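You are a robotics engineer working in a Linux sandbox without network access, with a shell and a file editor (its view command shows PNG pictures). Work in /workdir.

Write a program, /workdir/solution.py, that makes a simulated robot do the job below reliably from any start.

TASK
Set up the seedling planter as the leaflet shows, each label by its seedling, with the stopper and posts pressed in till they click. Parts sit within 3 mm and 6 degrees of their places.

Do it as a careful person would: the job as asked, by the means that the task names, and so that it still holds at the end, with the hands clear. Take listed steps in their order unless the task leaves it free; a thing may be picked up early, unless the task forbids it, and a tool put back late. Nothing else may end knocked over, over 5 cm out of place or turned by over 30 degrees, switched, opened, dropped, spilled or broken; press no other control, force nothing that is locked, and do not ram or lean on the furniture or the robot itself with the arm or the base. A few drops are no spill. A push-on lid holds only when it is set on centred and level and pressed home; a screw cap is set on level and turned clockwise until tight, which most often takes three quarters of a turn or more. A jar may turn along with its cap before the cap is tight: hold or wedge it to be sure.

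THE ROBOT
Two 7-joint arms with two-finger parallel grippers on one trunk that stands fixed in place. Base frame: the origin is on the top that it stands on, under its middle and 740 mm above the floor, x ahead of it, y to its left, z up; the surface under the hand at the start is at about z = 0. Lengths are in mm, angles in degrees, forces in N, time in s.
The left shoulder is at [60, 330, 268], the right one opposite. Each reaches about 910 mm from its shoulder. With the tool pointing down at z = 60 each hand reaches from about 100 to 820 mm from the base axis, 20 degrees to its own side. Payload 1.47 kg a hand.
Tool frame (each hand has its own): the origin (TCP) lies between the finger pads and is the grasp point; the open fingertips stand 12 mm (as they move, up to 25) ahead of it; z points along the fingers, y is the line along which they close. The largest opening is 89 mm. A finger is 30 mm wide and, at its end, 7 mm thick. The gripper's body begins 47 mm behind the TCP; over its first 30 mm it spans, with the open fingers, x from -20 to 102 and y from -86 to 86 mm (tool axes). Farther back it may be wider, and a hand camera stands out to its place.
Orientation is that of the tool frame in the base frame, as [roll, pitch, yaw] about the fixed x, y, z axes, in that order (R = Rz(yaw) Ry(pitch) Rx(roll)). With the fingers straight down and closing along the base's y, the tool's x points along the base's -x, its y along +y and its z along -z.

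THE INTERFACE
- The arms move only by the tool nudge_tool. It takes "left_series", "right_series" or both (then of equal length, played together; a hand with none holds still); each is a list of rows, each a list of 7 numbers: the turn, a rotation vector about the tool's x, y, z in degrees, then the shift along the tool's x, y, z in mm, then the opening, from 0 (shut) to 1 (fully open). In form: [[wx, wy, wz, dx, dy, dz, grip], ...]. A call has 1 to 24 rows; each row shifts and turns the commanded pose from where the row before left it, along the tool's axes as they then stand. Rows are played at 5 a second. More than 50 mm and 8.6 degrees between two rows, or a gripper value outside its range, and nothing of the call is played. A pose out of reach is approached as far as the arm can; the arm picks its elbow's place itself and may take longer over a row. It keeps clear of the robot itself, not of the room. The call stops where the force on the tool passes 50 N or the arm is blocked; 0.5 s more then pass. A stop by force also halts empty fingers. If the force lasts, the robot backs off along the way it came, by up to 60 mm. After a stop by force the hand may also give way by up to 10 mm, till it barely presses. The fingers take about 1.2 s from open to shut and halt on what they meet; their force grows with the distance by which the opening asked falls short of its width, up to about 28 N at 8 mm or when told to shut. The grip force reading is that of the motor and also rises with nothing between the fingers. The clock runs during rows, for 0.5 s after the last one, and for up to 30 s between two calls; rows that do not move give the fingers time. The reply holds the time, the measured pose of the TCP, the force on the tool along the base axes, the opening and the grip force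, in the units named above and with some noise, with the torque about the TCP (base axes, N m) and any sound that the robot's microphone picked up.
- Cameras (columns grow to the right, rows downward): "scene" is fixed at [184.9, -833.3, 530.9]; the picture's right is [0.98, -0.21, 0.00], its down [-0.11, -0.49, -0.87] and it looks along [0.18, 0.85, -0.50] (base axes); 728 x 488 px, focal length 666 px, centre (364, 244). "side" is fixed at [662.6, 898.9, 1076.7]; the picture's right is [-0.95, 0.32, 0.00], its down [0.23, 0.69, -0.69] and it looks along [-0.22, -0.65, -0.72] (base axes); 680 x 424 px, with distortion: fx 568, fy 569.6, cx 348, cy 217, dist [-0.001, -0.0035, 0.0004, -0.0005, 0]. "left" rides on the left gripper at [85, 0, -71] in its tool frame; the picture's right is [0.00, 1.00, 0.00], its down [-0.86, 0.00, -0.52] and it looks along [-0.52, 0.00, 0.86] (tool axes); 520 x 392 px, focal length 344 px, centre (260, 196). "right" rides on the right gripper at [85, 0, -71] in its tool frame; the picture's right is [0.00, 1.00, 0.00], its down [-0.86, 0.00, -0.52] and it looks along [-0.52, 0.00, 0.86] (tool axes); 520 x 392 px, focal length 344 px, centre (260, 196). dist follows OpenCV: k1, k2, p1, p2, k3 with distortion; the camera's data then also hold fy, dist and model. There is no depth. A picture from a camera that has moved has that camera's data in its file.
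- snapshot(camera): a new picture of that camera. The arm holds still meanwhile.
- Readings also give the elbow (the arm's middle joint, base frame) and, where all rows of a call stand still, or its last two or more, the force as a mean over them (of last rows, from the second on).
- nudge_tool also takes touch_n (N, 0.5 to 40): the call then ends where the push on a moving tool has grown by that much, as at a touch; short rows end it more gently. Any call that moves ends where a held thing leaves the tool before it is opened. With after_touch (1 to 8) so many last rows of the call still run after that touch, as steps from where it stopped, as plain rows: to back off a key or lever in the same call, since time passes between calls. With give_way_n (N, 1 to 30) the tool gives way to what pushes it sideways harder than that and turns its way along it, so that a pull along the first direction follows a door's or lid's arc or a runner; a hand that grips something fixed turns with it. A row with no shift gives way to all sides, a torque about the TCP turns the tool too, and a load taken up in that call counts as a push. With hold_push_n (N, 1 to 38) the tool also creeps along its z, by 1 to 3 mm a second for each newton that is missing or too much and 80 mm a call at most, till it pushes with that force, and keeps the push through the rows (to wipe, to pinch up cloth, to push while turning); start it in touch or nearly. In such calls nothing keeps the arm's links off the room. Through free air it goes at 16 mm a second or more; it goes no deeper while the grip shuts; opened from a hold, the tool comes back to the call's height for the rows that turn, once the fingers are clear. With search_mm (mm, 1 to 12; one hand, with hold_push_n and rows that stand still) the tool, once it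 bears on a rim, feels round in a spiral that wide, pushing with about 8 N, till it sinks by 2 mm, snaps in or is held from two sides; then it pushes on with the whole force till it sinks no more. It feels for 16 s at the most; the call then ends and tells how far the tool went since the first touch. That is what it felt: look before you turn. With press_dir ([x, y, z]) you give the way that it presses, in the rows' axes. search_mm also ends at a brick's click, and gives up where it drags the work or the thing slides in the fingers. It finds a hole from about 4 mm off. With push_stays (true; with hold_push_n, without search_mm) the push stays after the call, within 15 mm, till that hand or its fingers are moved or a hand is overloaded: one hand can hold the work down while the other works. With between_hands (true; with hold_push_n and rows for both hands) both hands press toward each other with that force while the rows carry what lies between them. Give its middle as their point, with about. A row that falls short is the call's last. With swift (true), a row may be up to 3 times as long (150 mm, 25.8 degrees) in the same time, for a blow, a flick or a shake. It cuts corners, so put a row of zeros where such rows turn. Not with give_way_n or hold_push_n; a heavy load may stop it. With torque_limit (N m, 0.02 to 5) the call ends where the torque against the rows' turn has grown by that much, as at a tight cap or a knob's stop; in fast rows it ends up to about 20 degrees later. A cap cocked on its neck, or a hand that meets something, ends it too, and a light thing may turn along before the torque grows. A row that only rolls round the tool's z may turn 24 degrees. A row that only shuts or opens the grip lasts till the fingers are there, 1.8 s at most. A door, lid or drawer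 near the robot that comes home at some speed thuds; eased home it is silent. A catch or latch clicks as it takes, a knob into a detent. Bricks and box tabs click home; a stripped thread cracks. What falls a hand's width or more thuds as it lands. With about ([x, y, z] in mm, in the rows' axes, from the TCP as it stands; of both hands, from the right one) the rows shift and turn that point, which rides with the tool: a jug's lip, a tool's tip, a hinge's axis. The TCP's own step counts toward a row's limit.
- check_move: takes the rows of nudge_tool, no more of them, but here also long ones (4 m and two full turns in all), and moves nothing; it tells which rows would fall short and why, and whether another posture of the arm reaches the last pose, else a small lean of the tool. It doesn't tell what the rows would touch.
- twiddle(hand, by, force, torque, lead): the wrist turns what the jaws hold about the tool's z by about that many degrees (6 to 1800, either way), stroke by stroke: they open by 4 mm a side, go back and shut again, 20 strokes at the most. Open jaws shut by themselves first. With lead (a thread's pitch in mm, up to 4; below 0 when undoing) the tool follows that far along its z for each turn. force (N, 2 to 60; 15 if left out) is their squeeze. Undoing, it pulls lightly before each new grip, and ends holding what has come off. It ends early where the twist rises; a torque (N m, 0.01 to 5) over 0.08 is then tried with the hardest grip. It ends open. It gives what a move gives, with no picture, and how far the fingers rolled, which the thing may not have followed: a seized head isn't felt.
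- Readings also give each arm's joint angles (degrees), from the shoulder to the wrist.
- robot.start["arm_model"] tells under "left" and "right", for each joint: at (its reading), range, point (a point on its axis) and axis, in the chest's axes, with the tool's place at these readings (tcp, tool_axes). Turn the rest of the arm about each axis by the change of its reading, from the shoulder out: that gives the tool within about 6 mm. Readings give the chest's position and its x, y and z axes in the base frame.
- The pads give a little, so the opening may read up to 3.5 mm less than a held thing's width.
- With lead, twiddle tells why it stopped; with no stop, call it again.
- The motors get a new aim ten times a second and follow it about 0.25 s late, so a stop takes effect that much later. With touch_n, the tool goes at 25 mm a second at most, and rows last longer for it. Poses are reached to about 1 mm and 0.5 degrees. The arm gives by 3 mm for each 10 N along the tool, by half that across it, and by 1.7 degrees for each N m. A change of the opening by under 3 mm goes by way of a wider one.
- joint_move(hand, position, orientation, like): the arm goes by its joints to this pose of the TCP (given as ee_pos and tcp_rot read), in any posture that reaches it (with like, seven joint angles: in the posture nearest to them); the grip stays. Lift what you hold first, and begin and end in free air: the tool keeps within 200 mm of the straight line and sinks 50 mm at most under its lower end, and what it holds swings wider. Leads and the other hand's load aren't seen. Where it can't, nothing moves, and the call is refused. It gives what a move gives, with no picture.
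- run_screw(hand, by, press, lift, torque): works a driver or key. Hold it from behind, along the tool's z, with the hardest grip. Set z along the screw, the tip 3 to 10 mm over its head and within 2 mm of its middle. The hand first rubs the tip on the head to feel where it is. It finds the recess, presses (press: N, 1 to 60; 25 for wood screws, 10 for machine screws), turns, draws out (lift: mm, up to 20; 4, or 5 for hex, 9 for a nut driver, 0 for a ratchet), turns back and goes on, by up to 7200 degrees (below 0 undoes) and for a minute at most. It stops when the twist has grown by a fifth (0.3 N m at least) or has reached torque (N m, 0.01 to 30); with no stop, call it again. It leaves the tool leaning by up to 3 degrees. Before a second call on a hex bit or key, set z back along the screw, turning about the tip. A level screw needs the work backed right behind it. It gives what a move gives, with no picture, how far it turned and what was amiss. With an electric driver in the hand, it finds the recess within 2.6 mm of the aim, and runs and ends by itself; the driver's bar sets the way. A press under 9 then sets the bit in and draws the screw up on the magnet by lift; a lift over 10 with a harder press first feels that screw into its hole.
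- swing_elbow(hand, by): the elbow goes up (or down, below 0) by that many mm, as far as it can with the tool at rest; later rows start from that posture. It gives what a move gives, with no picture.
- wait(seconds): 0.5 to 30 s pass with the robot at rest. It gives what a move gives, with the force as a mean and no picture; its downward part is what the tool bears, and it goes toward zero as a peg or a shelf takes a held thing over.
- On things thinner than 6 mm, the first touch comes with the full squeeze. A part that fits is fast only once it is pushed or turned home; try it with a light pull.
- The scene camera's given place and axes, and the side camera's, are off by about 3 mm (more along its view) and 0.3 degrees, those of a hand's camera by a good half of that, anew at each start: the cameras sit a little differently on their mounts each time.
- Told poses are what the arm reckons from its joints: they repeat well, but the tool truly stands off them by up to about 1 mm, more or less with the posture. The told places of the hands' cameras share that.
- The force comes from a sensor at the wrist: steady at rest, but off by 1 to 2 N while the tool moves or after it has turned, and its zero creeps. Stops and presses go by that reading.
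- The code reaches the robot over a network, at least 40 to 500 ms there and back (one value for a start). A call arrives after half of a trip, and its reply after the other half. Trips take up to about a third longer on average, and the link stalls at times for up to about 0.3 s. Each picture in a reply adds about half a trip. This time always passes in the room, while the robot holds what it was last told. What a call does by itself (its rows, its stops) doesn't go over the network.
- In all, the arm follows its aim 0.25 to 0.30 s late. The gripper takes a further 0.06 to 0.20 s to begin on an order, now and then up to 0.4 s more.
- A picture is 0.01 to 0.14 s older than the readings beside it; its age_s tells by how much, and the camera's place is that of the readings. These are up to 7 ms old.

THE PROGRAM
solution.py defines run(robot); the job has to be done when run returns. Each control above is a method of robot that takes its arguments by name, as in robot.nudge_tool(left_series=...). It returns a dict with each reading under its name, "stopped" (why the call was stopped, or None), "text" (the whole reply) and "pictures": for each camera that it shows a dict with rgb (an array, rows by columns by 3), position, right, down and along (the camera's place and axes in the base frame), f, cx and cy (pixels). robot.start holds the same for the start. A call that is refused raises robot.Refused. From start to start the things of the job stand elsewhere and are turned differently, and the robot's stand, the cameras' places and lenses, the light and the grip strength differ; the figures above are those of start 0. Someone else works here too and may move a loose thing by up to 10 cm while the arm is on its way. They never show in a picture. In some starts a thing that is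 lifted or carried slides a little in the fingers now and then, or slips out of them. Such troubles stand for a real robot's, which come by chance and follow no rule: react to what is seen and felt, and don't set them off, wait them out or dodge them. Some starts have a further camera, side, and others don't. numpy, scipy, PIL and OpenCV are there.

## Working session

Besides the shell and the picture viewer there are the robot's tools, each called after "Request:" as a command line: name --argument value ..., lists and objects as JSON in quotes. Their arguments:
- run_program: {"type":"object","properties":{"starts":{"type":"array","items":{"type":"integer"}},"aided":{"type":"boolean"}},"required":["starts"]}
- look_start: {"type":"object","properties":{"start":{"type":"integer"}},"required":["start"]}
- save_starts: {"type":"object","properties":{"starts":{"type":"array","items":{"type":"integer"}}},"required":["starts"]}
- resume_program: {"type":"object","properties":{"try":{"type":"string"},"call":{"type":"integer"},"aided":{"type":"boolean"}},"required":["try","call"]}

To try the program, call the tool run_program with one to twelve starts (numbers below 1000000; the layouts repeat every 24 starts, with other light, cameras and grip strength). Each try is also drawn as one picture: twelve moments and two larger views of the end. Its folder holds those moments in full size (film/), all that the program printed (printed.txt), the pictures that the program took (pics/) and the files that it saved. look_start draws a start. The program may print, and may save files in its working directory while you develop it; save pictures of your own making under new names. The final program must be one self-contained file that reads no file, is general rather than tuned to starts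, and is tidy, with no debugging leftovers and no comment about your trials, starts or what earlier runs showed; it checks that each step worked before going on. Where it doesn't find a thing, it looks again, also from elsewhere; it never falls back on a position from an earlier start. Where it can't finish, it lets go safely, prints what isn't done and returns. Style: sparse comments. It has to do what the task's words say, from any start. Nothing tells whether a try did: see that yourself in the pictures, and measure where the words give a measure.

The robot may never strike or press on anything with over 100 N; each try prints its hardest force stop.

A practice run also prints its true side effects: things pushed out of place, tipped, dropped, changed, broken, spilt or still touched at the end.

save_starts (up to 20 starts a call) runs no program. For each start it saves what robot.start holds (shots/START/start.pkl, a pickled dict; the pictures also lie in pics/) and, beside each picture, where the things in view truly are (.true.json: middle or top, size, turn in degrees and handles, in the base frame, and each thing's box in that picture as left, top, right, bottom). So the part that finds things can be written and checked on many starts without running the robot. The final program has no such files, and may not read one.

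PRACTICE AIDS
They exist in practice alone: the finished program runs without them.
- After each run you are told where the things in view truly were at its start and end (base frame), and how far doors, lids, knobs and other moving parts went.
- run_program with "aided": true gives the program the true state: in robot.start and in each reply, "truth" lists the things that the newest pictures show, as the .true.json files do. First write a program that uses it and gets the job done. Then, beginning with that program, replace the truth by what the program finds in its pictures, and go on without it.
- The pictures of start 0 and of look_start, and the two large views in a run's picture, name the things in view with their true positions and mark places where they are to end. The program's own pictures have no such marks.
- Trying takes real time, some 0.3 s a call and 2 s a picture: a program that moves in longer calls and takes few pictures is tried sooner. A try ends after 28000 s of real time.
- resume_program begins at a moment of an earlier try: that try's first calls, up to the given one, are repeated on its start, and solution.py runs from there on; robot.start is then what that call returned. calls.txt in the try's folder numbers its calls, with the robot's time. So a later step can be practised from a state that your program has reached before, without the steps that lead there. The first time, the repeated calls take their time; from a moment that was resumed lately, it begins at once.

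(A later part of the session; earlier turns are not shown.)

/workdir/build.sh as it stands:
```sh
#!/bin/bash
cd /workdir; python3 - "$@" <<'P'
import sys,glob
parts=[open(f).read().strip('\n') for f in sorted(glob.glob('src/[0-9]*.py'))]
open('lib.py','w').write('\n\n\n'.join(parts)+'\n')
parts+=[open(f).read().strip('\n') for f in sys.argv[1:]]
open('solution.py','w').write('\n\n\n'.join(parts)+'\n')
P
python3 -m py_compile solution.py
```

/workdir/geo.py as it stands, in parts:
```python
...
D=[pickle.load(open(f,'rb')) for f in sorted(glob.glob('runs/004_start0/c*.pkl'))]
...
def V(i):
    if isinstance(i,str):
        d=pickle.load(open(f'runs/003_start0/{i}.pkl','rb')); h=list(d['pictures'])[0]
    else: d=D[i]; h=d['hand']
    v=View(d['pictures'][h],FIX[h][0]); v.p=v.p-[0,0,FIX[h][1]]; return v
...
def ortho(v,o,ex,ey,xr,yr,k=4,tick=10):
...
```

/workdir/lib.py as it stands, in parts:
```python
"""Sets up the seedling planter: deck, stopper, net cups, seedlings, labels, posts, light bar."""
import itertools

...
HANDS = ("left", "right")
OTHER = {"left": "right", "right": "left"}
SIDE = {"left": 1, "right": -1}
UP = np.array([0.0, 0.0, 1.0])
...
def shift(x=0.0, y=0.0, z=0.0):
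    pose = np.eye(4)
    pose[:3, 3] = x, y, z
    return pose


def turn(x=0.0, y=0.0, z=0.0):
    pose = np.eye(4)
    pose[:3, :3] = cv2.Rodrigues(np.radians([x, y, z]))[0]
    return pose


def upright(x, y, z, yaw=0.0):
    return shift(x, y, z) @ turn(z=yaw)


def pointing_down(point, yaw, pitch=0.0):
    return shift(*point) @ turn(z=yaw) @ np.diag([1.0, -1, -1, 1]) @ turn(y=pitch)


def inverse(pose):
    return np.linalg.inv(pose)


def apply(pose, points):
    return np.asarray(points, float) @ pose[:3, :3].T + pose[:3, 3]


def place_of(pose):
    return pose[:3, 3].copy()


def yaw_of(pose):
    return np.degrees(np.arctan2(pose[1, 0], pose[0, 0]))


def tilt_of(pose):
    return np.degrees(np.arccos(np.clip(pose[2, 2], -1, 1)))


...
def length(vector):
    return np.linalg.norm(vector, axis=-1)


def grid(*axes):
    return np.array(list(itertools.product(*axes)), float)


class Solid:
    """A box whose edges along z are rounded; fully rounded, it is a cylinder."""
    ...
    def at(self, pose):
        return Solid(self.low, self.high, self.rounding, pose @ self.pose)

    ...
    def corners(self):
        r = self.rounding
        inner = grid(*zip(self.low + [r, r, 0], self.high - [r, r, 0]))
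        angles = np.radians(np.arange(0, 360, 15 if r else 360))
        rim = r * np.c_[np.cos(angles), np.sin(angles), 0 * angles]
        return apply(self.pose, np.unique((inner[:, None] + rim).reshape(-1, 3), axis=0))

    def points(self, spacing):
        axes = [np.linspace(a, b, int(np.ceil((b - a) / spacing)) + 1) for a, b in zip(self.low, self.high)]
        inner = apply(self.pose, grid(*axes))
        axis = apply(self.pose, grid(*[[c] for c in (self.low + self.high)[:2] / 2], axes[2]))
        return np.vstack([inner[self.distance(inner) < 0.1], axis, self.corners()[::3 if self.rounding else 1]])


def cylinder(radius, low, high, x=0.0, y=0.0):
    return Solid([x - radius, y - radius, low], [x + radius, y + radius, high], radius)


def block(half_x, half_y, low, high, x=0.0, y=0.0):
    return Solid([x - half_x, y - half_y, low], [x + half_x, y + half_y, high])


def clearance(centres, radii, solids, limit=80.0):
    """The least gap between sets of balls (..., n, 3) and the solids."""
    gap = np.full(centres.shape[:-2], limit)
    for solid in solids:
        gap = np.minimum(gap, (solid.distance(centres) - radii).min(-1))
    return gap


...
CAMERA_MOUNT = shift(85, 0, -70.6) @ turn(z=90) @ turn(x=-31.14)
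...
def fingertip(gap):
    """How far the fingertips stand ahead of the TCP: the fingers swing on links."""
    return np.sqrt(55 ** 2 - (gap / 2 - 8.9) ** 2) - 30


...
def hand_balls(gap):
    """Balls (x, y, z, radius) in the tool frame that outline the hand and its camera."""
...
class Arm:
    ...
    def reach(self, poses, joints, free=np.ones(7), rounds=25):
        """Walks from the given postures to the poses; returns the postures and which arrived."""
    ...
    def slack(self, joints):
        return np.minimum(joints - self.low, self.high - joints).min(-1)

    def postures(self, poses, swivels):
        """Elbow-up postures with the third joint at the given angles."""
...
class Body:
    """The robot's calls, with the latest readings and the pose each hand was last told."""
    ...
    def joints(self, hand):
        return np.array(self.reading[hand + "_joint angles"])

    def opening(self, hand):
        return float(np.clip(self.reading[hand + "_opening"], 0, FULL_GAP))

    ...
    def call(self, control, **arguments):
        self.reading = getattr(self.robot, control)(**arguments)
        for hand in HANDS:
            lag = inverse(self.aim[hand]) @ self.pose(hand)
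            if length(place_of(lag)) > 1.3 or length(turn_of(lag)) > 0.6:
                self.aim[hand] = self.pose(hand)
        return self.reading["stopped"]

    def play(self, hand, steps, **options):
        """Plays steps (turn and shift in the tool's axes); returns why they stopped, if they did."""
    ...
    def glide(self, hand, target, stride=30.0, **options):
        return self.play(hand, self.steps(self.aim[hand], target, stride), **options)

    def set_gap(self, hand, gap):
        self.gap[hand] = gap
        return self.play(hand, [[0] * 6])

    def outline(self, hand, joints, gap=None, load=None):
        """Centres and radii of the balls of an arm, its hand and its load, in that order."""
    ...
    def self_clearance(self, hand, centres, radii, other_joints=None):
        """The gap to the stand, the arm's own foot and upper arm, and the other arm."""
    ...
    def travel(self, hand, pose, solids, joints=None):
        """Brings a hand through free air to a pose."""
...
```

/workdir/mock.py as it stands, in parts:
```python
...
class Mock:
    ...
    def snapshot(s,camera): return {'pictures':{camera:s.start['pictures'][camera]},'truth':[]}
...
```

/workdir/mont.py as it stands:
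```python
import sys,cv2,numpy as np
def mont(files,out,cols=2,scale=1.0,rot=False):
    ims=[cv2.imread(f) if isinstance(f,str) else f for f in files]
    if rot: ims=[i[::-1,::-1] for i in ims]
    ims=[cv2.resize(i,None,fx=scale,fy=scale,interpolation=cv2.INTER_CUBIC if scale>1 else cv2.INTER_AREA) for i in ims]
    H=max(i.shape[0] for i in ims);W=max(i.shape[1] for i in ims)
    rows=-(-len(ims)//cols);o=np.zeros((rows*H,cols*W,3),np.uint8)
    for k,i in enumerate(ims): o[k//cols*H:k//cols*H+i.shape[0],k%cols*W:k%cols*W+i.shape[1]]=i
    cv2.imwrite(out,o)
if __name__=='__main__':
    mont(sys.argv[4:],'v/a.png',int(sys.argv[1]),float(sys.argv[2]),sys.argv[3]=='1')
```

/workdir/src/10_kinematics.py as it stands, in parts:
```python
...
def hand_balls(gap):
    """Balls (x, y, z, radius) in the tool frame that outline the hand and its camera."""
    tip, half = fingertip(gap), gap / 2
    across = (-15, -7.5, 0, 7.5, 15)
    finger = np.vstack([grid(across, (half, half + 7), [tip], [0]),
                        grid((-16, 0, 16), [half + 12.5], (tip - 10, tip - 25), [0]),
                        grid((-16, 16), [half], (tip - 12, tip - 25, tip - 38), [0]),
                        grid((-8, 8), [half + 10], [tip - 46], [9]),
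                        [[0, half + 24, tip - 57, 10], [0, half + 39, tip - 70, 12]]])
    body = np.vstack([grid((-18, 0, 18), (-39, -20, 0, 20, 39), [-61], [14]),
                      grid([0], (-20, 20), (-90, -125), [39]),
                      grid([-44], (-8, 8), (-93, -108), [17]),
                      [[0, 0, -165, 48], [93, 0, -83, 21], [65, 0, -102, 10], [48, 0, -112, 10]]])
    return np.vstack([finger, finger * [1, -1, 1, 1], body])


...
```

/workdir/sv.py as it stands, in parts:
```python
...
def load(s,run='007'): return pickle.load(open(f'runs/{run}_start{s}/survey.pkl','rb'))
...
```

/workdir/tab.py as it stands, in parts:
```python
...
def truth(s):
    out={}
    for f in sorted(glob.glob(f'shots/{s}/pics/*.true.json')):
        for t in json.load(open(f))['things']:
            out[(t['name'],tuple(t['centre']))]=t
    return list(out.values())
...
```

View /workdir/v/a.png

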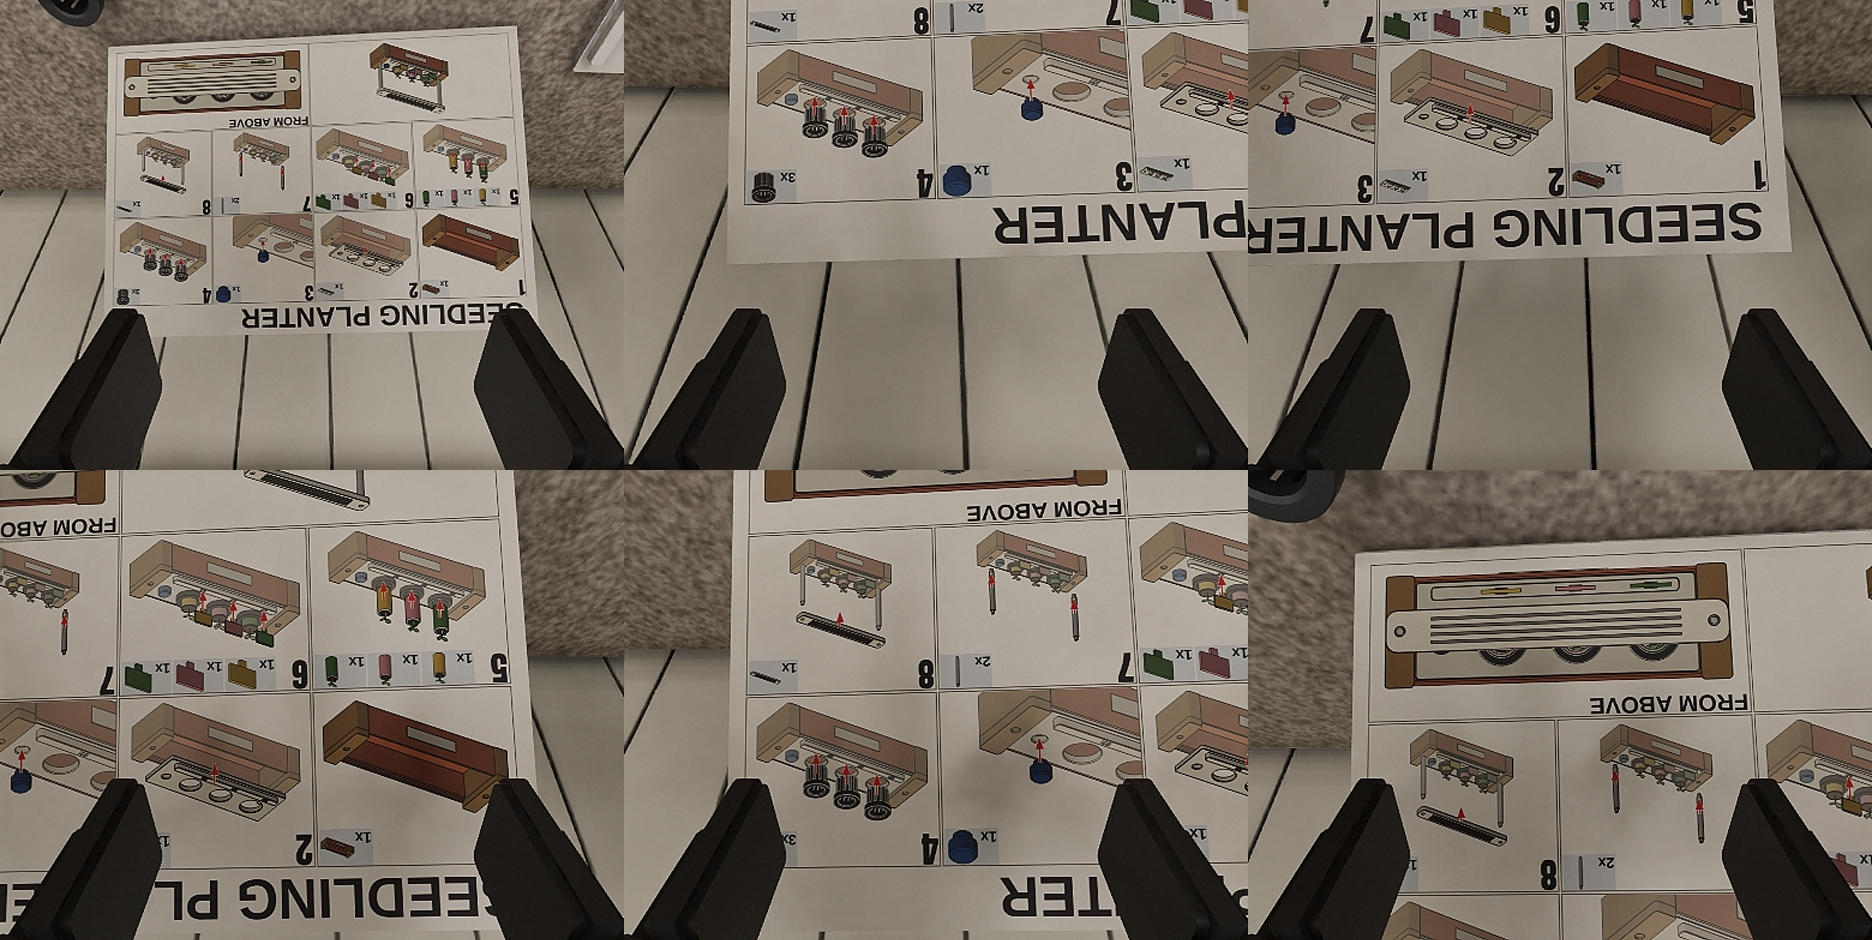

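```bash
cd /workdir && cat > src/30_parts.py <<'E'
# ---------------------------------------------------------------- the kit

class Kind:
    """A part's shape, with its origin under its middle, and how the fingers hold it."""

    def __init__(self, solids, turns=(0,), grip=None, width=0.0, depth=0.0):
        self.solids, self.turns = solids, turns
        self.grip, self.width, self.depth = grip, width, depth
        self.round = len(turns) > 2
        self.height = max(solid.corners()[:, 2].max() for solid in solids)
        self.points = np.vstack([solid.points(20) for solid in solids])

    def held_by(self, yaw, pitch):
        """The tool's pose in the part's frame; a leaning finger reaches as deep with its lower corner."""
        corner = np.sign(pitch) * 15
        lean = pointing_down([corner * np.interp(abs(pitch), (0, 30, 45), (1, 0.4, 0)), 0, 0], 0, pitch)
        return upright(*self.grip, yaw) @ lean @ shift(-corner, 0, -fingertip(self.width))


ANY_WAY, EITHER_WAY = range(0, 360, 15), (0, 180)
BEDS = {"basil": -96, "radish": -21, "squash": 54}
POST_SPAN = 157

TROUGH = Kind([block(142, 55, 0, 67), block(15, 58, 0, 76, -POST_SPAN), block(15, 58, 0, 76, POST_SPAN)])
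DECK = Kind([block(141, 50, 0, 8), block(125, 7, 8, 22, y=-38)], grip=(0, -38, 10), width=14, depth=17)
STOPPER = Kind([cylinder(8.5, 0, 10), cylinder(13, 10, 23)], ANY_WAY, grip=(0, 0, 12.5), width=26, depth=10)
CUP = Kind([cylinder(21, 0, 40), cylinder(26.5, 40, 52)], ANY_WAY, grip=(0, 0, 42.5), width=53, depth=40)
SEEDLING = Kind([cylinder(16, 0, 67), cylinder(14, 67, 87)], ANY_WAY, grip=(0, 0, 53), width=32, depth=49)
LABEL = Kind([block(5, 2, 0, 13), block(20, 2, 13, 37)], grip=(0, 0, 19), width=4, depth=13)
POST = Kind([cylinder(5, 0, 12), cylinder(8, 12, 162), cylinder(4, 162, 174)], ANY_WAY, grip=(0, 0, 130), width=16, depth=12)
BAR = Kind([block(172, 22, 0, 19)], EITHER_WAY, grip=(0, 0, 3), width=44, depth=12)
LABEL_HOLDER = Kind([block(110, 20, 0, 18)], EITHER_WAY)
POST_HOLDER = Kind([block(90, 30, 0, 20)], EITHER_WAY)
LEAFLET = Kind([Solid([-210, 0, -4], [210, 325, 0], pose=shift(0, -96, 3) @ turn(x=54)), block(180, 50, 0, 120, y=46)])


class Thing:
    def __init__(self, name, kind, pose):
        self.name, self.kind, self.host, self.local = name, kind, None, pose

    @property
    def pose(self):
        return self.local if self.host is None else self.host.pose @ self.local

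    @pose.setter
    def pose(self, pose):
        self.local = pose if self.host is None else inverse(self.host.pose) @ pose

    def rest_on(self, host):
        pose, self.host = self.pose, host
        self.pose = pose

    def solids(self):
        return [solid.at(self.pose) for solid in self.kind.solids]
E
cat > src/60_planning.py <<'E'
# ---------------------------------------------------------------- choosing a hand and a grip

TABLE = block(3000, 3000, -100, 0)
HOVER = 50
Stance = collections.namedtuple("Stance", "cost turn joints")
Plan = collections.namedtuple("Plan", "cost hand grip take leave")


def looking_at(point, distance, yaw, pitch):
    pose = pointing_down([0, 0, 0], yaw, pitch)
    return shift(*(point - apply(pose @ CAMERA_MOUNT, [0, 0, distance]))) @ pose


def parking(hand):
    return looking_at([300, 640 * SIDE[hand], 0], 520, 80 * SIDE[hand], 31)


class Planner:
    def __init__(self, body):
        self.body = body
        self.parked = {hand: body.arms[hand].postures(parking(hand)[None], np.zeros(1))[0][0] for hand in HANDS}

    def stance(self, hand, kind, pose, grip, solids, gap):
        """The turn of the part and the posture above it that leave the most room; None if there is none."""
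        arm = self.body.arms[hand]
        turns, swivels = grid(kind.turns, (0, -35, 35, -70, 70)).T
        tools = np.array([pose @ turn(z=angle) @ grip for angle in turns])
        fits = (abs(tools[:, 2, 1]) < 0.2) & (tools[:, 2, 2] < -0.4)
        if not fits.any():
            return None
        turns, swivels, tools = turns[fits], swivels[fits], tools[fits]
        hovers = shift(z=kind.depth + HOVER) @ tools
        above, fits = arm.postures(hovers, swivels)
        if not fits.any():
            return None
        turns, swivels, tools, hovers, above = (column[fits] for column in (turns, swivels, tools, hovers, above))
        down, fits = arm.reach(tools, above)
        centres, radii = self.body.outline(hand, np.linspace(down, above, 3), gap, np.zeros((0, 4)))
        lowest = (centres[0, :, :, 2] - radii).min(-1)
        if not (fits & (lowest > 0.5)).any():
            return None
        tall = [solid for solid in solids if solid.corners()[:, 2].max() > max(lowest[fits].min(), 0.5)]
        fingers = clearance(centres[:, :, radii == 0], 0, tall).min(0)
        bulk = clearance(centres[:, :, radii > 0], radii[radii > 0], solids).min(0)
        itself = self.body.self_clearance(hand, centres[::2], radii, self.parked[OTHER[hand]]).min(0)
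        sight = np.linspace((hovers @ CAMERA_MOUNT)[:, :3, 3], tools[:, :3, 3] - 15 * UP, 12, axis=1)
        hidden = clearance(sight, 0, tall) < 5
        stretch = length(hovers[:, :3, 3] - 250 * hovers[:, :3, 2] - arm.shoulder)
        fits &= (lowest > 0.5) & (fingers > 1) & (bulk > 3) & (itself > 5) & (arm.slack(down) > 3)
        cost = (20 / (abs(fingers) + 1) + 60 / (abs(bulk) + 2) + 120 / (abs(itself) + 2) + 30 / (abs(arm.slack(down)) + 1)
                + abs(swivels) / 40 + (above[:, 6] / 150) ** 2 + 2 * hidden + np.maximum(stretch - 620, 0) / 30
                + 30 * abs(tools[:, 2, 1]))
        best = np.argmin(np.where(fits, cost, np.inf))
        return Stance(cost[best], turns[best], above[best]) if fits[best] else None

    def plan(self, kind, pose, goal, solids, pitches, hands=HANDS):
        plans = []
        for hand, yaw, pitch in itertools.product(hands, (0,) if len(kind.turns) > 1 else (0, 180), pitches):
            if plans and min(plan.cost for plan in plans) < 6 + abs(pitch) / 2:
                continue
            grip = kind.held_by(yaw, pitch)
            take = self.stance(hand, kind, pose, grip, solids, kind.width + 20)
            leave = take and self.stance(hand, kind, goal, grip, solids, kind.width + 10)
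            if leave:
                plans.append(Plan(take.cost + leave.cost + abs(pitch) / 2, hand, grip, take, leave))
        return min(plans, key=lambda plan: plan.cost, default=None)
E
sed -i 's/^import itertools/import collections\nimport itertools/' src/00_geometry.py
cat > dev_truth.py <<'E'
KINDS_T={'planter trough':TROUGH,'planter deck':DECK,'net cup':CUP,'seedling':SEEDLING,'label':LABEL,'grow light bar':BAR,'filler stopper':STOPPER,'lamp post':POST,'post holder':POST_HOLDER,'leaflet':LEAFLET,'label holder':LABEL_HOLDER}
def true_things(T):
    out=[]
    for t in T:
        k=KINDS_T.get(t['name']) or KINDS_T.get(t['name'].split()[-1])
        if k is None: continue
        out.append(Thing(t['name'],k,upright(*t['centre'][:2],t['foot_top_z'][0],t['yaw']+(90 if k is POST_HOLDER else 0))))
    return out
def true_steps(things):
    N=lambda n:[t for t in things if t.name==n]
    tr,=N('planter trough'); dk,=N('planter deck'); cups=N('net cup')
    S=[(dk,tr,shift(z=59)),(N('filler stopper')[0],dk,shift(114,12,-2))]
    S+=[(c,dk,shift(x,12,-32)) for c,x in zip(cups,BEDS.values())]
    S+=[(N(n+' seedling')[0],c,shift(z=3)) for c,n in zip(cups,BEDS)]
    S+=[(N(n+' label')[0],dk,shift(x,-38,9)) for n,x in BEDS.items()]
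    S+=[(p,tr,shift(x,0,64)) for p,x in zip(N('lamp post'),(157,-157))]
    return S+[(N('grow light bar')[0],tr,shift(z=226))]
E
./build.sh; cat > t_plan.py <<'E'
from lib import *
exec(open('dev_truth.py').read())
import mock,tab,time,sys
for s in range(24):
    b=Body(mock.Mock(s)); P=Planner(b); things=true_things(tab.truth(s)); out=[]; t0=time.time()
    for th,host,seat in true_steps(things):
        sol=[TABLE]+[x for t in things if t is not th for x in t.solids()]
        p=P.plan(th.kind,th.pose,host.pose@seat,sol,(0,-15,15,-30,30))
        out.append(th.name.split()[-1][:3]+':'+(f"{p.hand[0]}{p.cost:.0f}"+(f"/p{tilt_of(p.grip)-180:.0f}" if tilt_of(p.grip)<179 else '') if p else 'NONE'))
        th.host=host; th.local=seat
    print(s,' '.join(out),round(time.time()-t0))
E
python3 t_plan.py
```

```text
0 dec:l8 sto:NONE cup:r10 cup:l12 cup:r12 see:l10 see:r8 see:l7 lab:r11 lab:r11 lab:r11 pos:l7 pos:l6 bar:r9 6
1 dec:NONE sto:l11 cup:r11 cup:r11 cup:l15 see:r8 see:r7 see:l7 lab:r11 lab:r11 lab:r11 pos:l7 pos:l6 bar:r9 5
2 dec:NONE sto:NONE cup:l10 cup:r11 cup:NONE see:l9 see:r8 see:l8 lab:r11 lab:r10 lab:r10 pos:l7 pos:l7 bar:r13 6
3 dec:l11 sto:l10 cup:l15 cup:NONE cup:l13 see:l7 see:l8 see:l8 lab:l13 lab:l13 lab:r11 pos:l7 pos:l6 bar:NONE 5
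4 dec:NONE sto:NONE cup:r11 cup:r10 cup:NONE see:l9 see:r8 see:l8 lab:r11 lab:r11 lab:r11 pos:l7 pos:l6 bar:r10 6
5 dec:l9 sto:NONE cup:r10 cup:NONE cup:NONE see:r8 see:r8 see:r9 lab:r11 lab:r11 lab:r11 pos:l9 pos:l6 bar:l17 6
6 dec:l16 sto:l11 cup:r11 cup:NONE cup:l16 see:l8 see:l9 see:l7 lab:r11 lab:r11 lab:r11 pos:l8 pos:l7 bar:r8 6
7 dec:l9 sto:l10 cup:l11 cup:r10 cup:r15 see:l8 see:l7 see:l8 lab:r11 lab:l11 lab:r11 pos:l7 pos:l6 bar:r8 4
8 dec:NONE sto:l12 cup:r13 cup:r10 cup:NONE see:r8 see:r7 see:l8 lab:r11 lab:r11 lab:r11 pos:l7 pos:l7 bar:NONE 5
9 dec:NONE sto:NONE cup:r10 cup:NONE cup:r11 see:r7 see:r8 see:l10 lab:r11 lab:r12 lab:r11 pos:l11 pos:l6 bar:l7 5
10 dec:r7 sto:l12 cup:r17 cup:r10 cup:l13 see:l7 see:r11 see:r7 lab:r11 lab:r11 lab:r11 pos:l10 pos:l7 bar:NONE 5
11 dec:NONE sto:NONE cup:r10 cup:NONE cup:r15 see:l9 see:NONE see:l8 lab:r11 lab:r11 lab:r11 pos:l7 pos:l7 bar:l8 7
12 dec:l9 sto:l10 cup:r21 cup:l12 cup:l12 see:l8 see:r9 see:r7 lab:r13 lab:r10 lab:r10 pos:l7 pos:l6 bar:r14 4
13 dec:NONE sto:l12 cup:r12 cup:l19 cup:NONE see:NONE see:r8 see:l9 lab:r11 lab:r11 lab:r11 pos:l7 pos:l7 bar:r10 6
14 dec:NONE sto:l11 cup:l10 cup:r11 cup:NONE see:r8 see:r8 see:r11 lab:r11 lab:r11 lab:r12 pos:l10 pos:l6 bar:NONE 5
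15 dec:l13 sto:l12 cup:l11 cup:r18 cup:l19 see:l10 see:l8 see:r7 lab:r13 lab:r11 lab:r10 pos:l7 pos:l6 bar:r14 5
16 dec:l18 sto:l10 cup:l11 cup:l12 cup:r13 see:l8 see:r8 see:r7 lab:r13 lab:r10 lab:r10 pos:l8 pos:l7 bar:NONE 4
17 dec:l10 sto:l11 cup:r16 cup:r11 cup:l13 see:l7 see:l7 see:l7 lab:l13 lab:r11 lab:r10 pos:l7 pos:l6 bar:NONE 4
18 dec:r14 sto:NONE cup:r10 cup:l11 cup:r12 see:r13 see:r10 see:r8 lab:r11 lab:r11 lab:r11 pos:l9 pos:l6 bar:l7 5
19 dec:NONE sto:r15 cup:NONE cup:r13 cup:r13 see:NONE see:r8 see:r11 lab:r11 lab:r12 lab:r12 pos:r8 pos:l7 bar:l11 5
20 dec:l13 sto:l11 cup:l18 cup:r14 cup:l14 see:l9 see:l9 see:r8 lab:l16 lab:r13 lab:r10 pos:l7 pos:l7 bar:l10 5
21 dec:l8 sto:NONE cup:r12 cup:l13 cup:NONE see:NONE see:r12 see:l10 lab:r11 lab:r11 lab:r11 pos:l8 pos:l8 bar:NONE 6
22 dec:l11 sto:NONE cup:r10 cup:r16 cup:NONE see:l11 see:r8 see:r9 lab:r11 lab:r12 lab:r11 pos:l10 pos:l6 bar:l14 5
23 dec:l8 sto:r17 cup:NONE cup:l11 cup:r14 see:r11 see:r8 see:r10 lab:r14 lab:r13 lab:r14 pos:l9 pos:l7 bar:l6 5
```

```bash
cd /workdir && sed -i 's/corner = np.sign(pitch) \* 15/corner = -15 * np.sign(pitch)/' src/30_parts.py && ./build.sh && python3 t_plan.py | python3 -c "
import sys,re
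for l in sys.stdin:
    w=l.split(); print(w[0],[x for x in w[1:-1] if 'NONE' in x or '/' in x or int(re.findall(r'\d+',x)[0])>15])"
```

```text
0 ['sto:l19/p-15']
1 ['dec:l18/p-15']
2 ['dec:NONE', 'sto:l19/p-15', 'cup:l21/p-15']
3 ['cup:l20/p-15', 'bar:NONE']
4 ['dec:l32/p-30', 'sto:l18/p-15', 'cup:r28/p-30']
5 ['sto:l22/p-15', 'cup:r27/p-30', 'cup:r19/p-15', 'bar:l17']
6 ['dec:l16', 'cup:l25/p-15', 'cup:l16']
7 []
8 ['dec:NONE', 'cup:r30/p-30', 'bar:NONE']
9 ['dec:r29/p-30', 'sto:r20/p-15', 'cup:r19/p-15']
10 ['cup:r17', 'bar:NONE']
11 ['dec:r31/p-30', 'sto:r24/p-15', 'cup:r27/p-30', 'see:l24/p-30']
12 ['cup:r21']
13 ['dec:NONE', 'cup:l19', 'cup:r21/p-15', 'see:r27/p-30']
14 ['dec:l26/p-30', 'cup:r24/p-15', 'bar:NONE']
15 ['cup:r18', 'cup:l19']
16 ['dec:l18', 'bar:NONE']
17 ['cup:r16', 'bar:NONE']
18 ['sto:l22/p-15']
19 ['dec:r31/p-30', 'cup:r29/p-30', 'see:r16/p-15']
20 ['cup:l18', 'lab:l16']
21 ['sto:r25/p-15', 'cup:r22/p-15', 'see:l27/p-30', 'bar:NONE']
22 ['sto:r22/p-15', 'cup:r16', 'cup:r21/p-15']
23 ['sto:r17', 'cup:r21/p-15']
```

```bash
cd /workdir && python3 - <<'E'
from geo import *
from mont import mont
import lib
ims=[]
for i in range(23,29):
    d=D[i]; R=Rot.from_euler('xyz',d['right_tcp_rot'],degrees=True).as_matrix(); v=V(i)
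    c=R.T@(v.p-d['right_ee_pos']); print(i,c,d['right_opening'])
    if abs(c[0])>abs(c[1]):
        k=4; im=ortho(v,d['right_ee_pos']+R[:,0]*np.sign(c[0])*10,R[:,1],R[:,2],(-100,100),(-130,30),k,10)
        im=(255*(im/255.)**.75).astype(np.uint8)
        for x,y,z,r in lib.hand_balls(d['right_opening']):
            if abs(x)<9: cv2.circle(im,(int((y+100)*k),int((30-z)*k)),int(max(r*k,3)),(0,0,255),1)
        ims.append(im)
mont(ims,'v/a.png',2)
E
```

```text
23 [  17.04 -381.61  -95.35] 88.7
24 [-328.08    1.47  -82.11] 88.7
25 [-328.39    1.18  -80.41] 43.9
26 [-328.94    1.15  -80.84] 13.3
27 [-329.53    1.66  -79.64] 0.0
28 [-279.07 -738.07  114.02] 0.0
```

View /workdir/v/a.png

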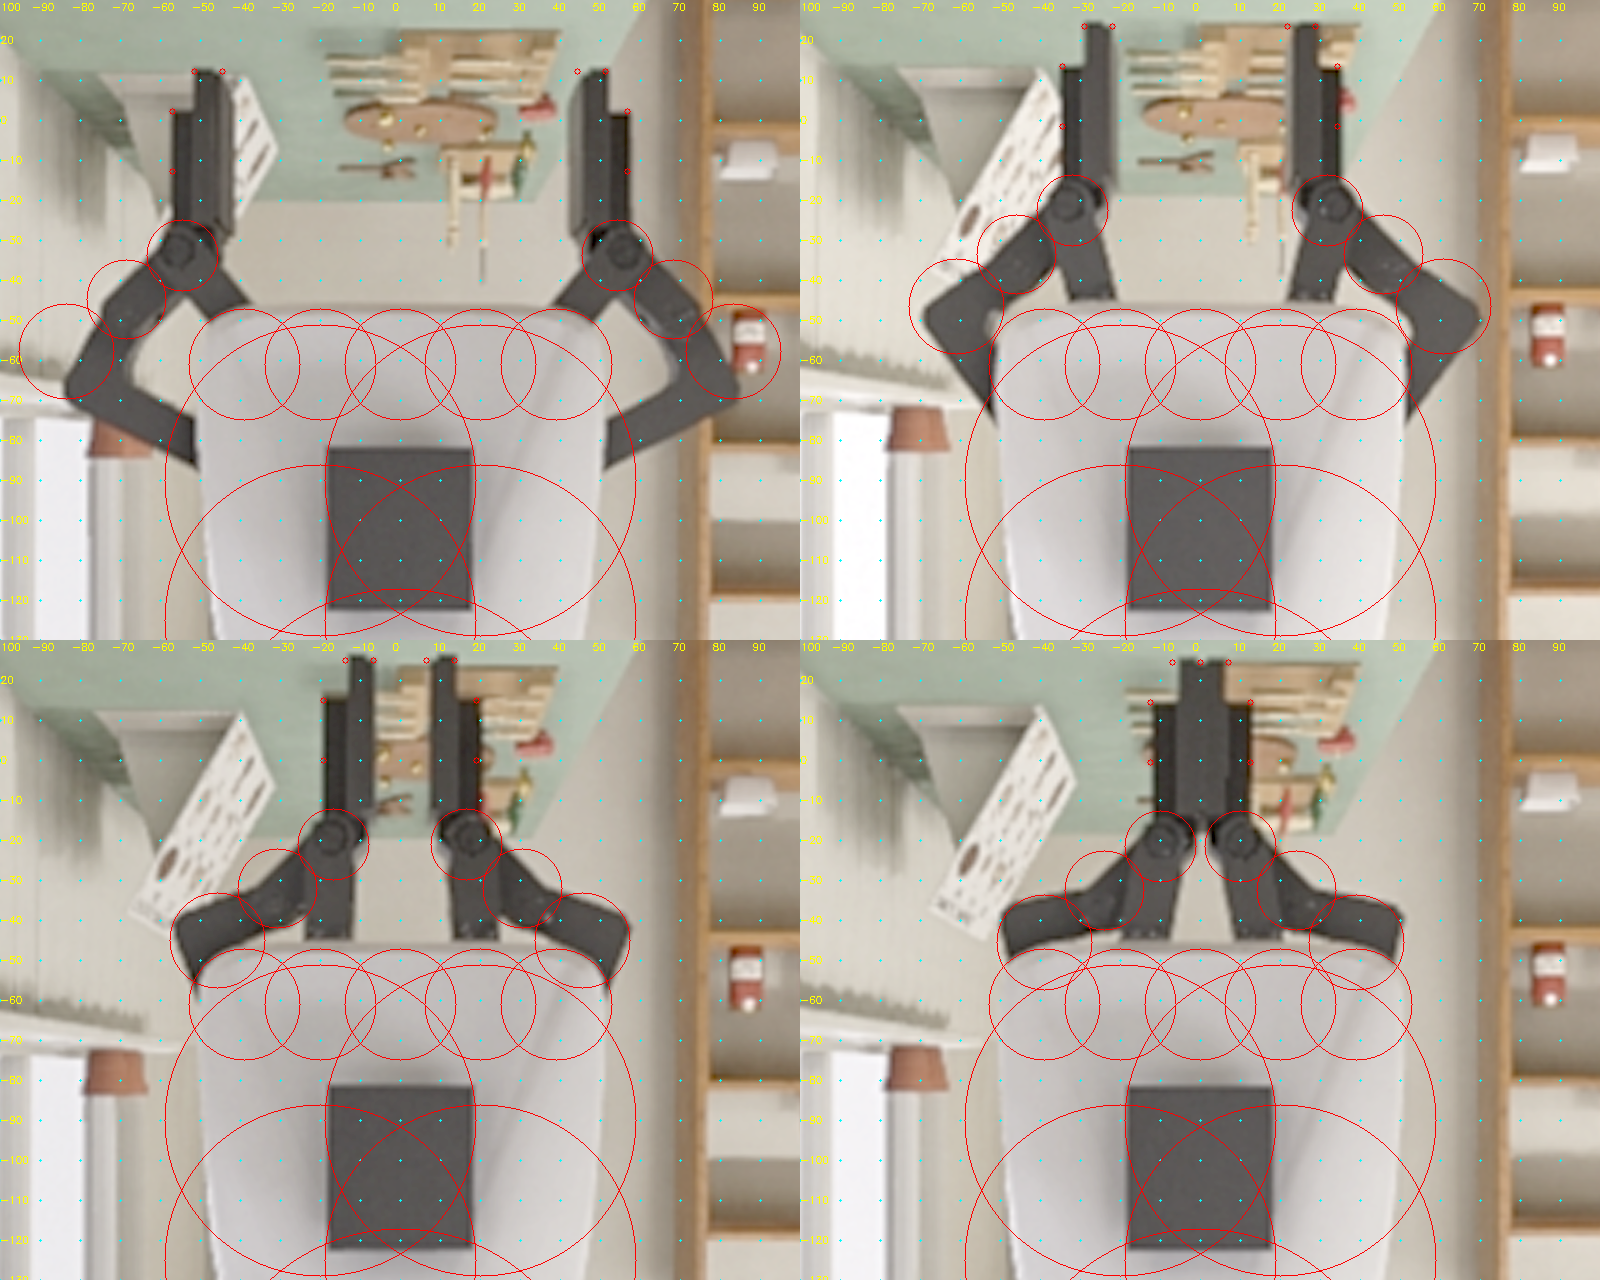

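```bash
cd /workdir && python3 - <<'E'
import re
def sub(f,a,b):
    s=open(f).read(); assert a in s,(f,a); open(f,'w').write(s.replace(a,b))
sub('src/10_kinematics.py',"[[0, half + 24, tip - 57, 10], [0, half + 39, tip - 70, 12]]])","grid((-6, 6), [half + 23], [tip - 59], [8]),\n                        grid((-6, 6), [43 + 0.385 * gap], [-42 - 0.1 * gap - 0.0019 * gap ** 2], [9])])")
sub('src/60_planning.py','"cost turn joints"','"cost pose joints room"')
sub('src/60_planning.py','def stance(self, hand, kind, pose, grip, solids, gap):','def stance(self, hand, kind, pose, grip, solids, leans=(0,)):')
sub('src/60_planning.py','''        turns, swivels = grid(kind.turns, (0, -35, 35, -70, 70)).T
        tools = np.array([pose @ turn(z=angle) @ grip for angle in turns])''','''        turns, leans, swivels = grid(kind.turns, leans, (0, -35, 35, -70, 70)).T
        tools = np.array([pose @ turn(z=angle) @ kind.tipped(lean) @ grip for angle, lean in zip(turns, leans)])''')
sub('src/60_planning.py','turns, swivels, tools = turns[fits], swivels[fits], tools[fits]','swivels, tools = swivels[fits], tools[fits]')
sub('src/60_planning.py','turns, swivels, tools, hovers, above = (column[fits] for column in (turns, swivels, tools, hovers, above))','swivels, tools, hovers, above = swivels[fits], tools[fits], hovers[fits], above[fits]')
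sub('src/60_planning.py','3), gap, np','3), kind.width + 10, np')
sub('src/60_planning.py','return Stance(cost[best], turns[best], above[best]) if','return Stance(cost[best], tools[best] @ inverse(grip), above[best], min(fingers[best], bulk[best])) if')
sub('src/60_planning.py','solids, kind.width + 20)','solids, (0, -10, 10) if kind in (BAR, DECK) else (0,))')
sub('src/60_planning.py','solids, kind.width + 10)','solids)')
sub('src/60_planning.py','30 * abs(tools','60 * abs(tools')
sub('src/30_parts.py','''

ANY_WAY,''','''
    def tipped(self, lean):
        pivot = shift(*self.grip) @ shift(y=-np.sign(lean) * self.width / 2)
        return pivot @ turn(x=lean) @ inverse(pivot)


ANY_WAY,''')
sub('src/30_parts.py','grip=(0, 0, 3), width=44','grip=(0, 0, 4), width=44')
E
cat > ed.py <<'E'
def sub(f,a,b):
    s=open(f).read(); assert s.count(a)>=1,(f,a); open(f,'w').write(s.replace(a,b))
E
cat > pl.sh <<'E'
./build.sh && python3 t_plan.py | python3 -c "
import sys,re
for l in sys.stdin:
    w=l.split(); print(w[0],*[x for x in w[1:-1] if 'NONE' in x or '/' in x or int(re.findall(r'\d+',x)[0])>15],end=' | ')"
E
sh pl.sh
```

```text
0 sto:l19/p-15 | 1 dec:l17/p-15 | 2 dec:l26 sto:l19/p-15 cup:l21/p-15 | 3 cup:l20/p-15 bar:r22/p-15 | 4 dec:l25/p-15 sto:l18/p-15 cup:r28/p-30 | 5 sto:l22/p-15 cup:r27/p-30 cup:r19/p-15 | 6 cup:l25/p-15 cup:l16 | 7 | 8 dec:l22 cup:r29/p-30 bar:NONE | 9 dec:l24 sto:r20/p-15 cup:r19/p-15 | 10 cup:r17 | 11 dec:r27 sto:r24/p-15 cup:r27/p-30 see:l24/p-30 | 12 cup:r21 | 13 dec:l26 cup:l19 cup:r21/p-15 see:r27/p-30 | 14 dec:l22 cup:r24/p-15 bar:l37/p-15 | 15 cup:r18 cup:l19 | 16 bar:r27 | 17 cup:r16 bar:r21 | 18 dec:r16 sto:l22/p-15 | 19 dec:l27 cup:r28/p-30 see:r16/p-15 | 20 cup:l18 lab:l16 | 21 sto:r25/p-15 cup:r22/p-15 see:l27/p-30 bar:r29 | 22 sto:r22/p-15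 cup:r16 cup:r21/p-15 | 23 sto:r17 cup:r21/p-15 | 
```

```bash
cd /workdir && cat > exp_phys.py <<'E'
def run(robot):
    b=Body(robot); P=Planner(b); shots=[]
    def snap(h,tag):
        b.call('wait',seconds=0.5)
        r=robot.snapshot(camera=h); shots.append(dict(tag=tag,hand=h,pic=r['pictures'][h],pose=b.pose(h),gap=b.opening(h),joints={k:b.joints(k) for k in HANDS},truth=r['truth'])); return true_things(r['truth'])
    def upd(seen,*ts):
        for t in ts:
            c=[s for s in seen if s.name==t.name]
            if c: t.pose=min(c,key=lambda s:length(place_of(s.pose)-place_of(t.pose))).pose
    def tell(t):
        c=[x for x in shots[-1]['truth'] if x['name']==t.name]
        if c: x=min(c,key=lambda x:length(x['centre']-place_of(t.pose))); print('   TRUE',shots[-1]['tag'],x['centre'],x['yaw'],x['tilt'],x['foot_top_z'],'think',place_of(t.pose).round(1),round(yaw_of(t.pose),1))
    blanket=[block(2000,2000,-50,190)]
    for h in HANDS:
        p=b.pose(h); p[2,3]=max(p[2,3],380); b.glide(h,p,45)
    for h in sorted(HANDS,key=lambda h:-SIDE[h]*b.pose(h)[1,3]): b.travel(h,parking(h),blanket)
    for h in ('right','left'):
        for t,dist,yaw,pitch in [((430,430),500,0,31),((330,150),520,-10,0),((330,130),520,-90,31),((370,170),520,-150,0),((400,400),520,-100,-10),((380,380),520,120,-10)]:
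            b.travel(h,looking_at([t[0],t[1]*SIDE[h],0],dist,yaw*SIDE[h],pitch),blanket); snap(h,'survey')
        b.travel(h,parking(h),blanket)
    things=true_things({(t['name'],tuple(np.round(np.array(t['centre'])/3))):t for s in shots for t in s['truth']}.values())
    try:
      for k,(th,host,seat) in enumerate(true_steps(things)):
        sol=lambda:[TABLE]+[x for t in things if t is not th for x in t.solids()]
        kind=th.kind
        if kind is DECK and abs(th.pose[0,3]-260)<2:
            kind.width=41; kind.grip=(16.5,12,1.5); kind.held_by=lambda yaw,pitch,f=kind.held_by:f(yaw+90,pitch)
        p=P.plan(kind,th.pose,host.pose@seat,sol(),(0,-15,15,-30,30)); h=p.hand; lift=shift(z=kind.depth+HOVER)
        print('STEP',k,th.name,h,round(p.cost),'pitch',round(180-tilt_of(p.grip)),'lean',round(tilt_of(p.take.pose)))
        if abs(b.joints(OTHER[h])-P.parked[OTHER[h]]).max()>10: b.travel(OTHER[h],parking(OTHER[h]),sol()+th.solids())
        b.set_gap(h,kind.width+2*np.clip(p.take.room+3,5,9))
        b.travel(h,lift@p.take.pose@p.grip,sol()+th.solids(),p.take.joints)
        old=th.pose; upd(snap(h,f'{k} hover'),th)
        tool=th.pose@inverse(old)@p.take.pose@p.grip
        b.glide(h,lift@tool); b.glide(h,shift(z=30)@tool); b.glide(h,tool,5,touch_n=6)
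        snap(h,f'{k} low')
        b.set_gap(h,0); snap(h,f'{k} shut'); tell(th)
        b.glide(h,shift(z=20)@tool,5); b.glide(h,lift@tool,20); th.pose=b.pose(h)@inverse(p.grip); snap(h,f'{k} lifted'); tell(th)
        b.load[h]=np.c_[apply(inverse(p.grip),kind.points),np.zeros(len(kind.points))]
        b.travel(h,lift@p.leave.pose@p.grip,sol(),p.leave.joints)
        old=host.pose; upd(snap(h,f'{k} over'),host); th.pose=b.pose(h)@inverse(p.grip); tell(th)
        tool=host.pose@inverse(old)@p.leave.pose@p.grip
        if host.kind.round: tool=shift(*(place_of(host.pose)-place_of(old)))@p.leave.pose@p.grip
        print('   goal',place_of(tool).round(1),round(yaw_of(tool),1))
        b.glide(h,shift(z=kind.depth+8)@tool,15); th.pose=b.pose(h)@inverse(p.grip); snap(h,f'{k} near'); tell(th)
        b.glide(h,shift(z=-6)@tool,3,touch_n=4)
        high=b.pose(h)[2,3]-tool[2,3]; print('   high',round(high,1))
        if high>4:
            b.play(h,[[0]*6]*3,hold_push_n=10,search_mm=4,press_dir=(-tool[2,:3]).tolist()); print('   high',round(b.pose(h)[2,3]-tool[2,3],1))
        if kind in(STOPPER,POST):
            for f in (12,20,30):
                b.play(h,[[0]*6]*3,hold_push_n=f,press_dir=(-tool[2,:3]).tolist()); print('   high',round(b.pose(h)[2,3]-tool[2,3],1))
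        b.aim[h]=b.pose(h); th.pose=b.pose(h)@inverse(p.grip)
        b.set_gap(h,kind.width+10); b.load[h]=np.zeros((0,4))
        b.glide(h,lift@b.aim[h],15); seen=snap(h,f'{k} done'); tell(th); upd(seen,th); th.rest_on(host)
    finally:
        pickle.dump(dict(shots=shots,start=dict(robot.start)),open('survey.pkl','wb'))
    print(' '*3000)
E
./build.sh dev_truth.py dev_log.py exp_phys.py
```

```text
(no output)
```

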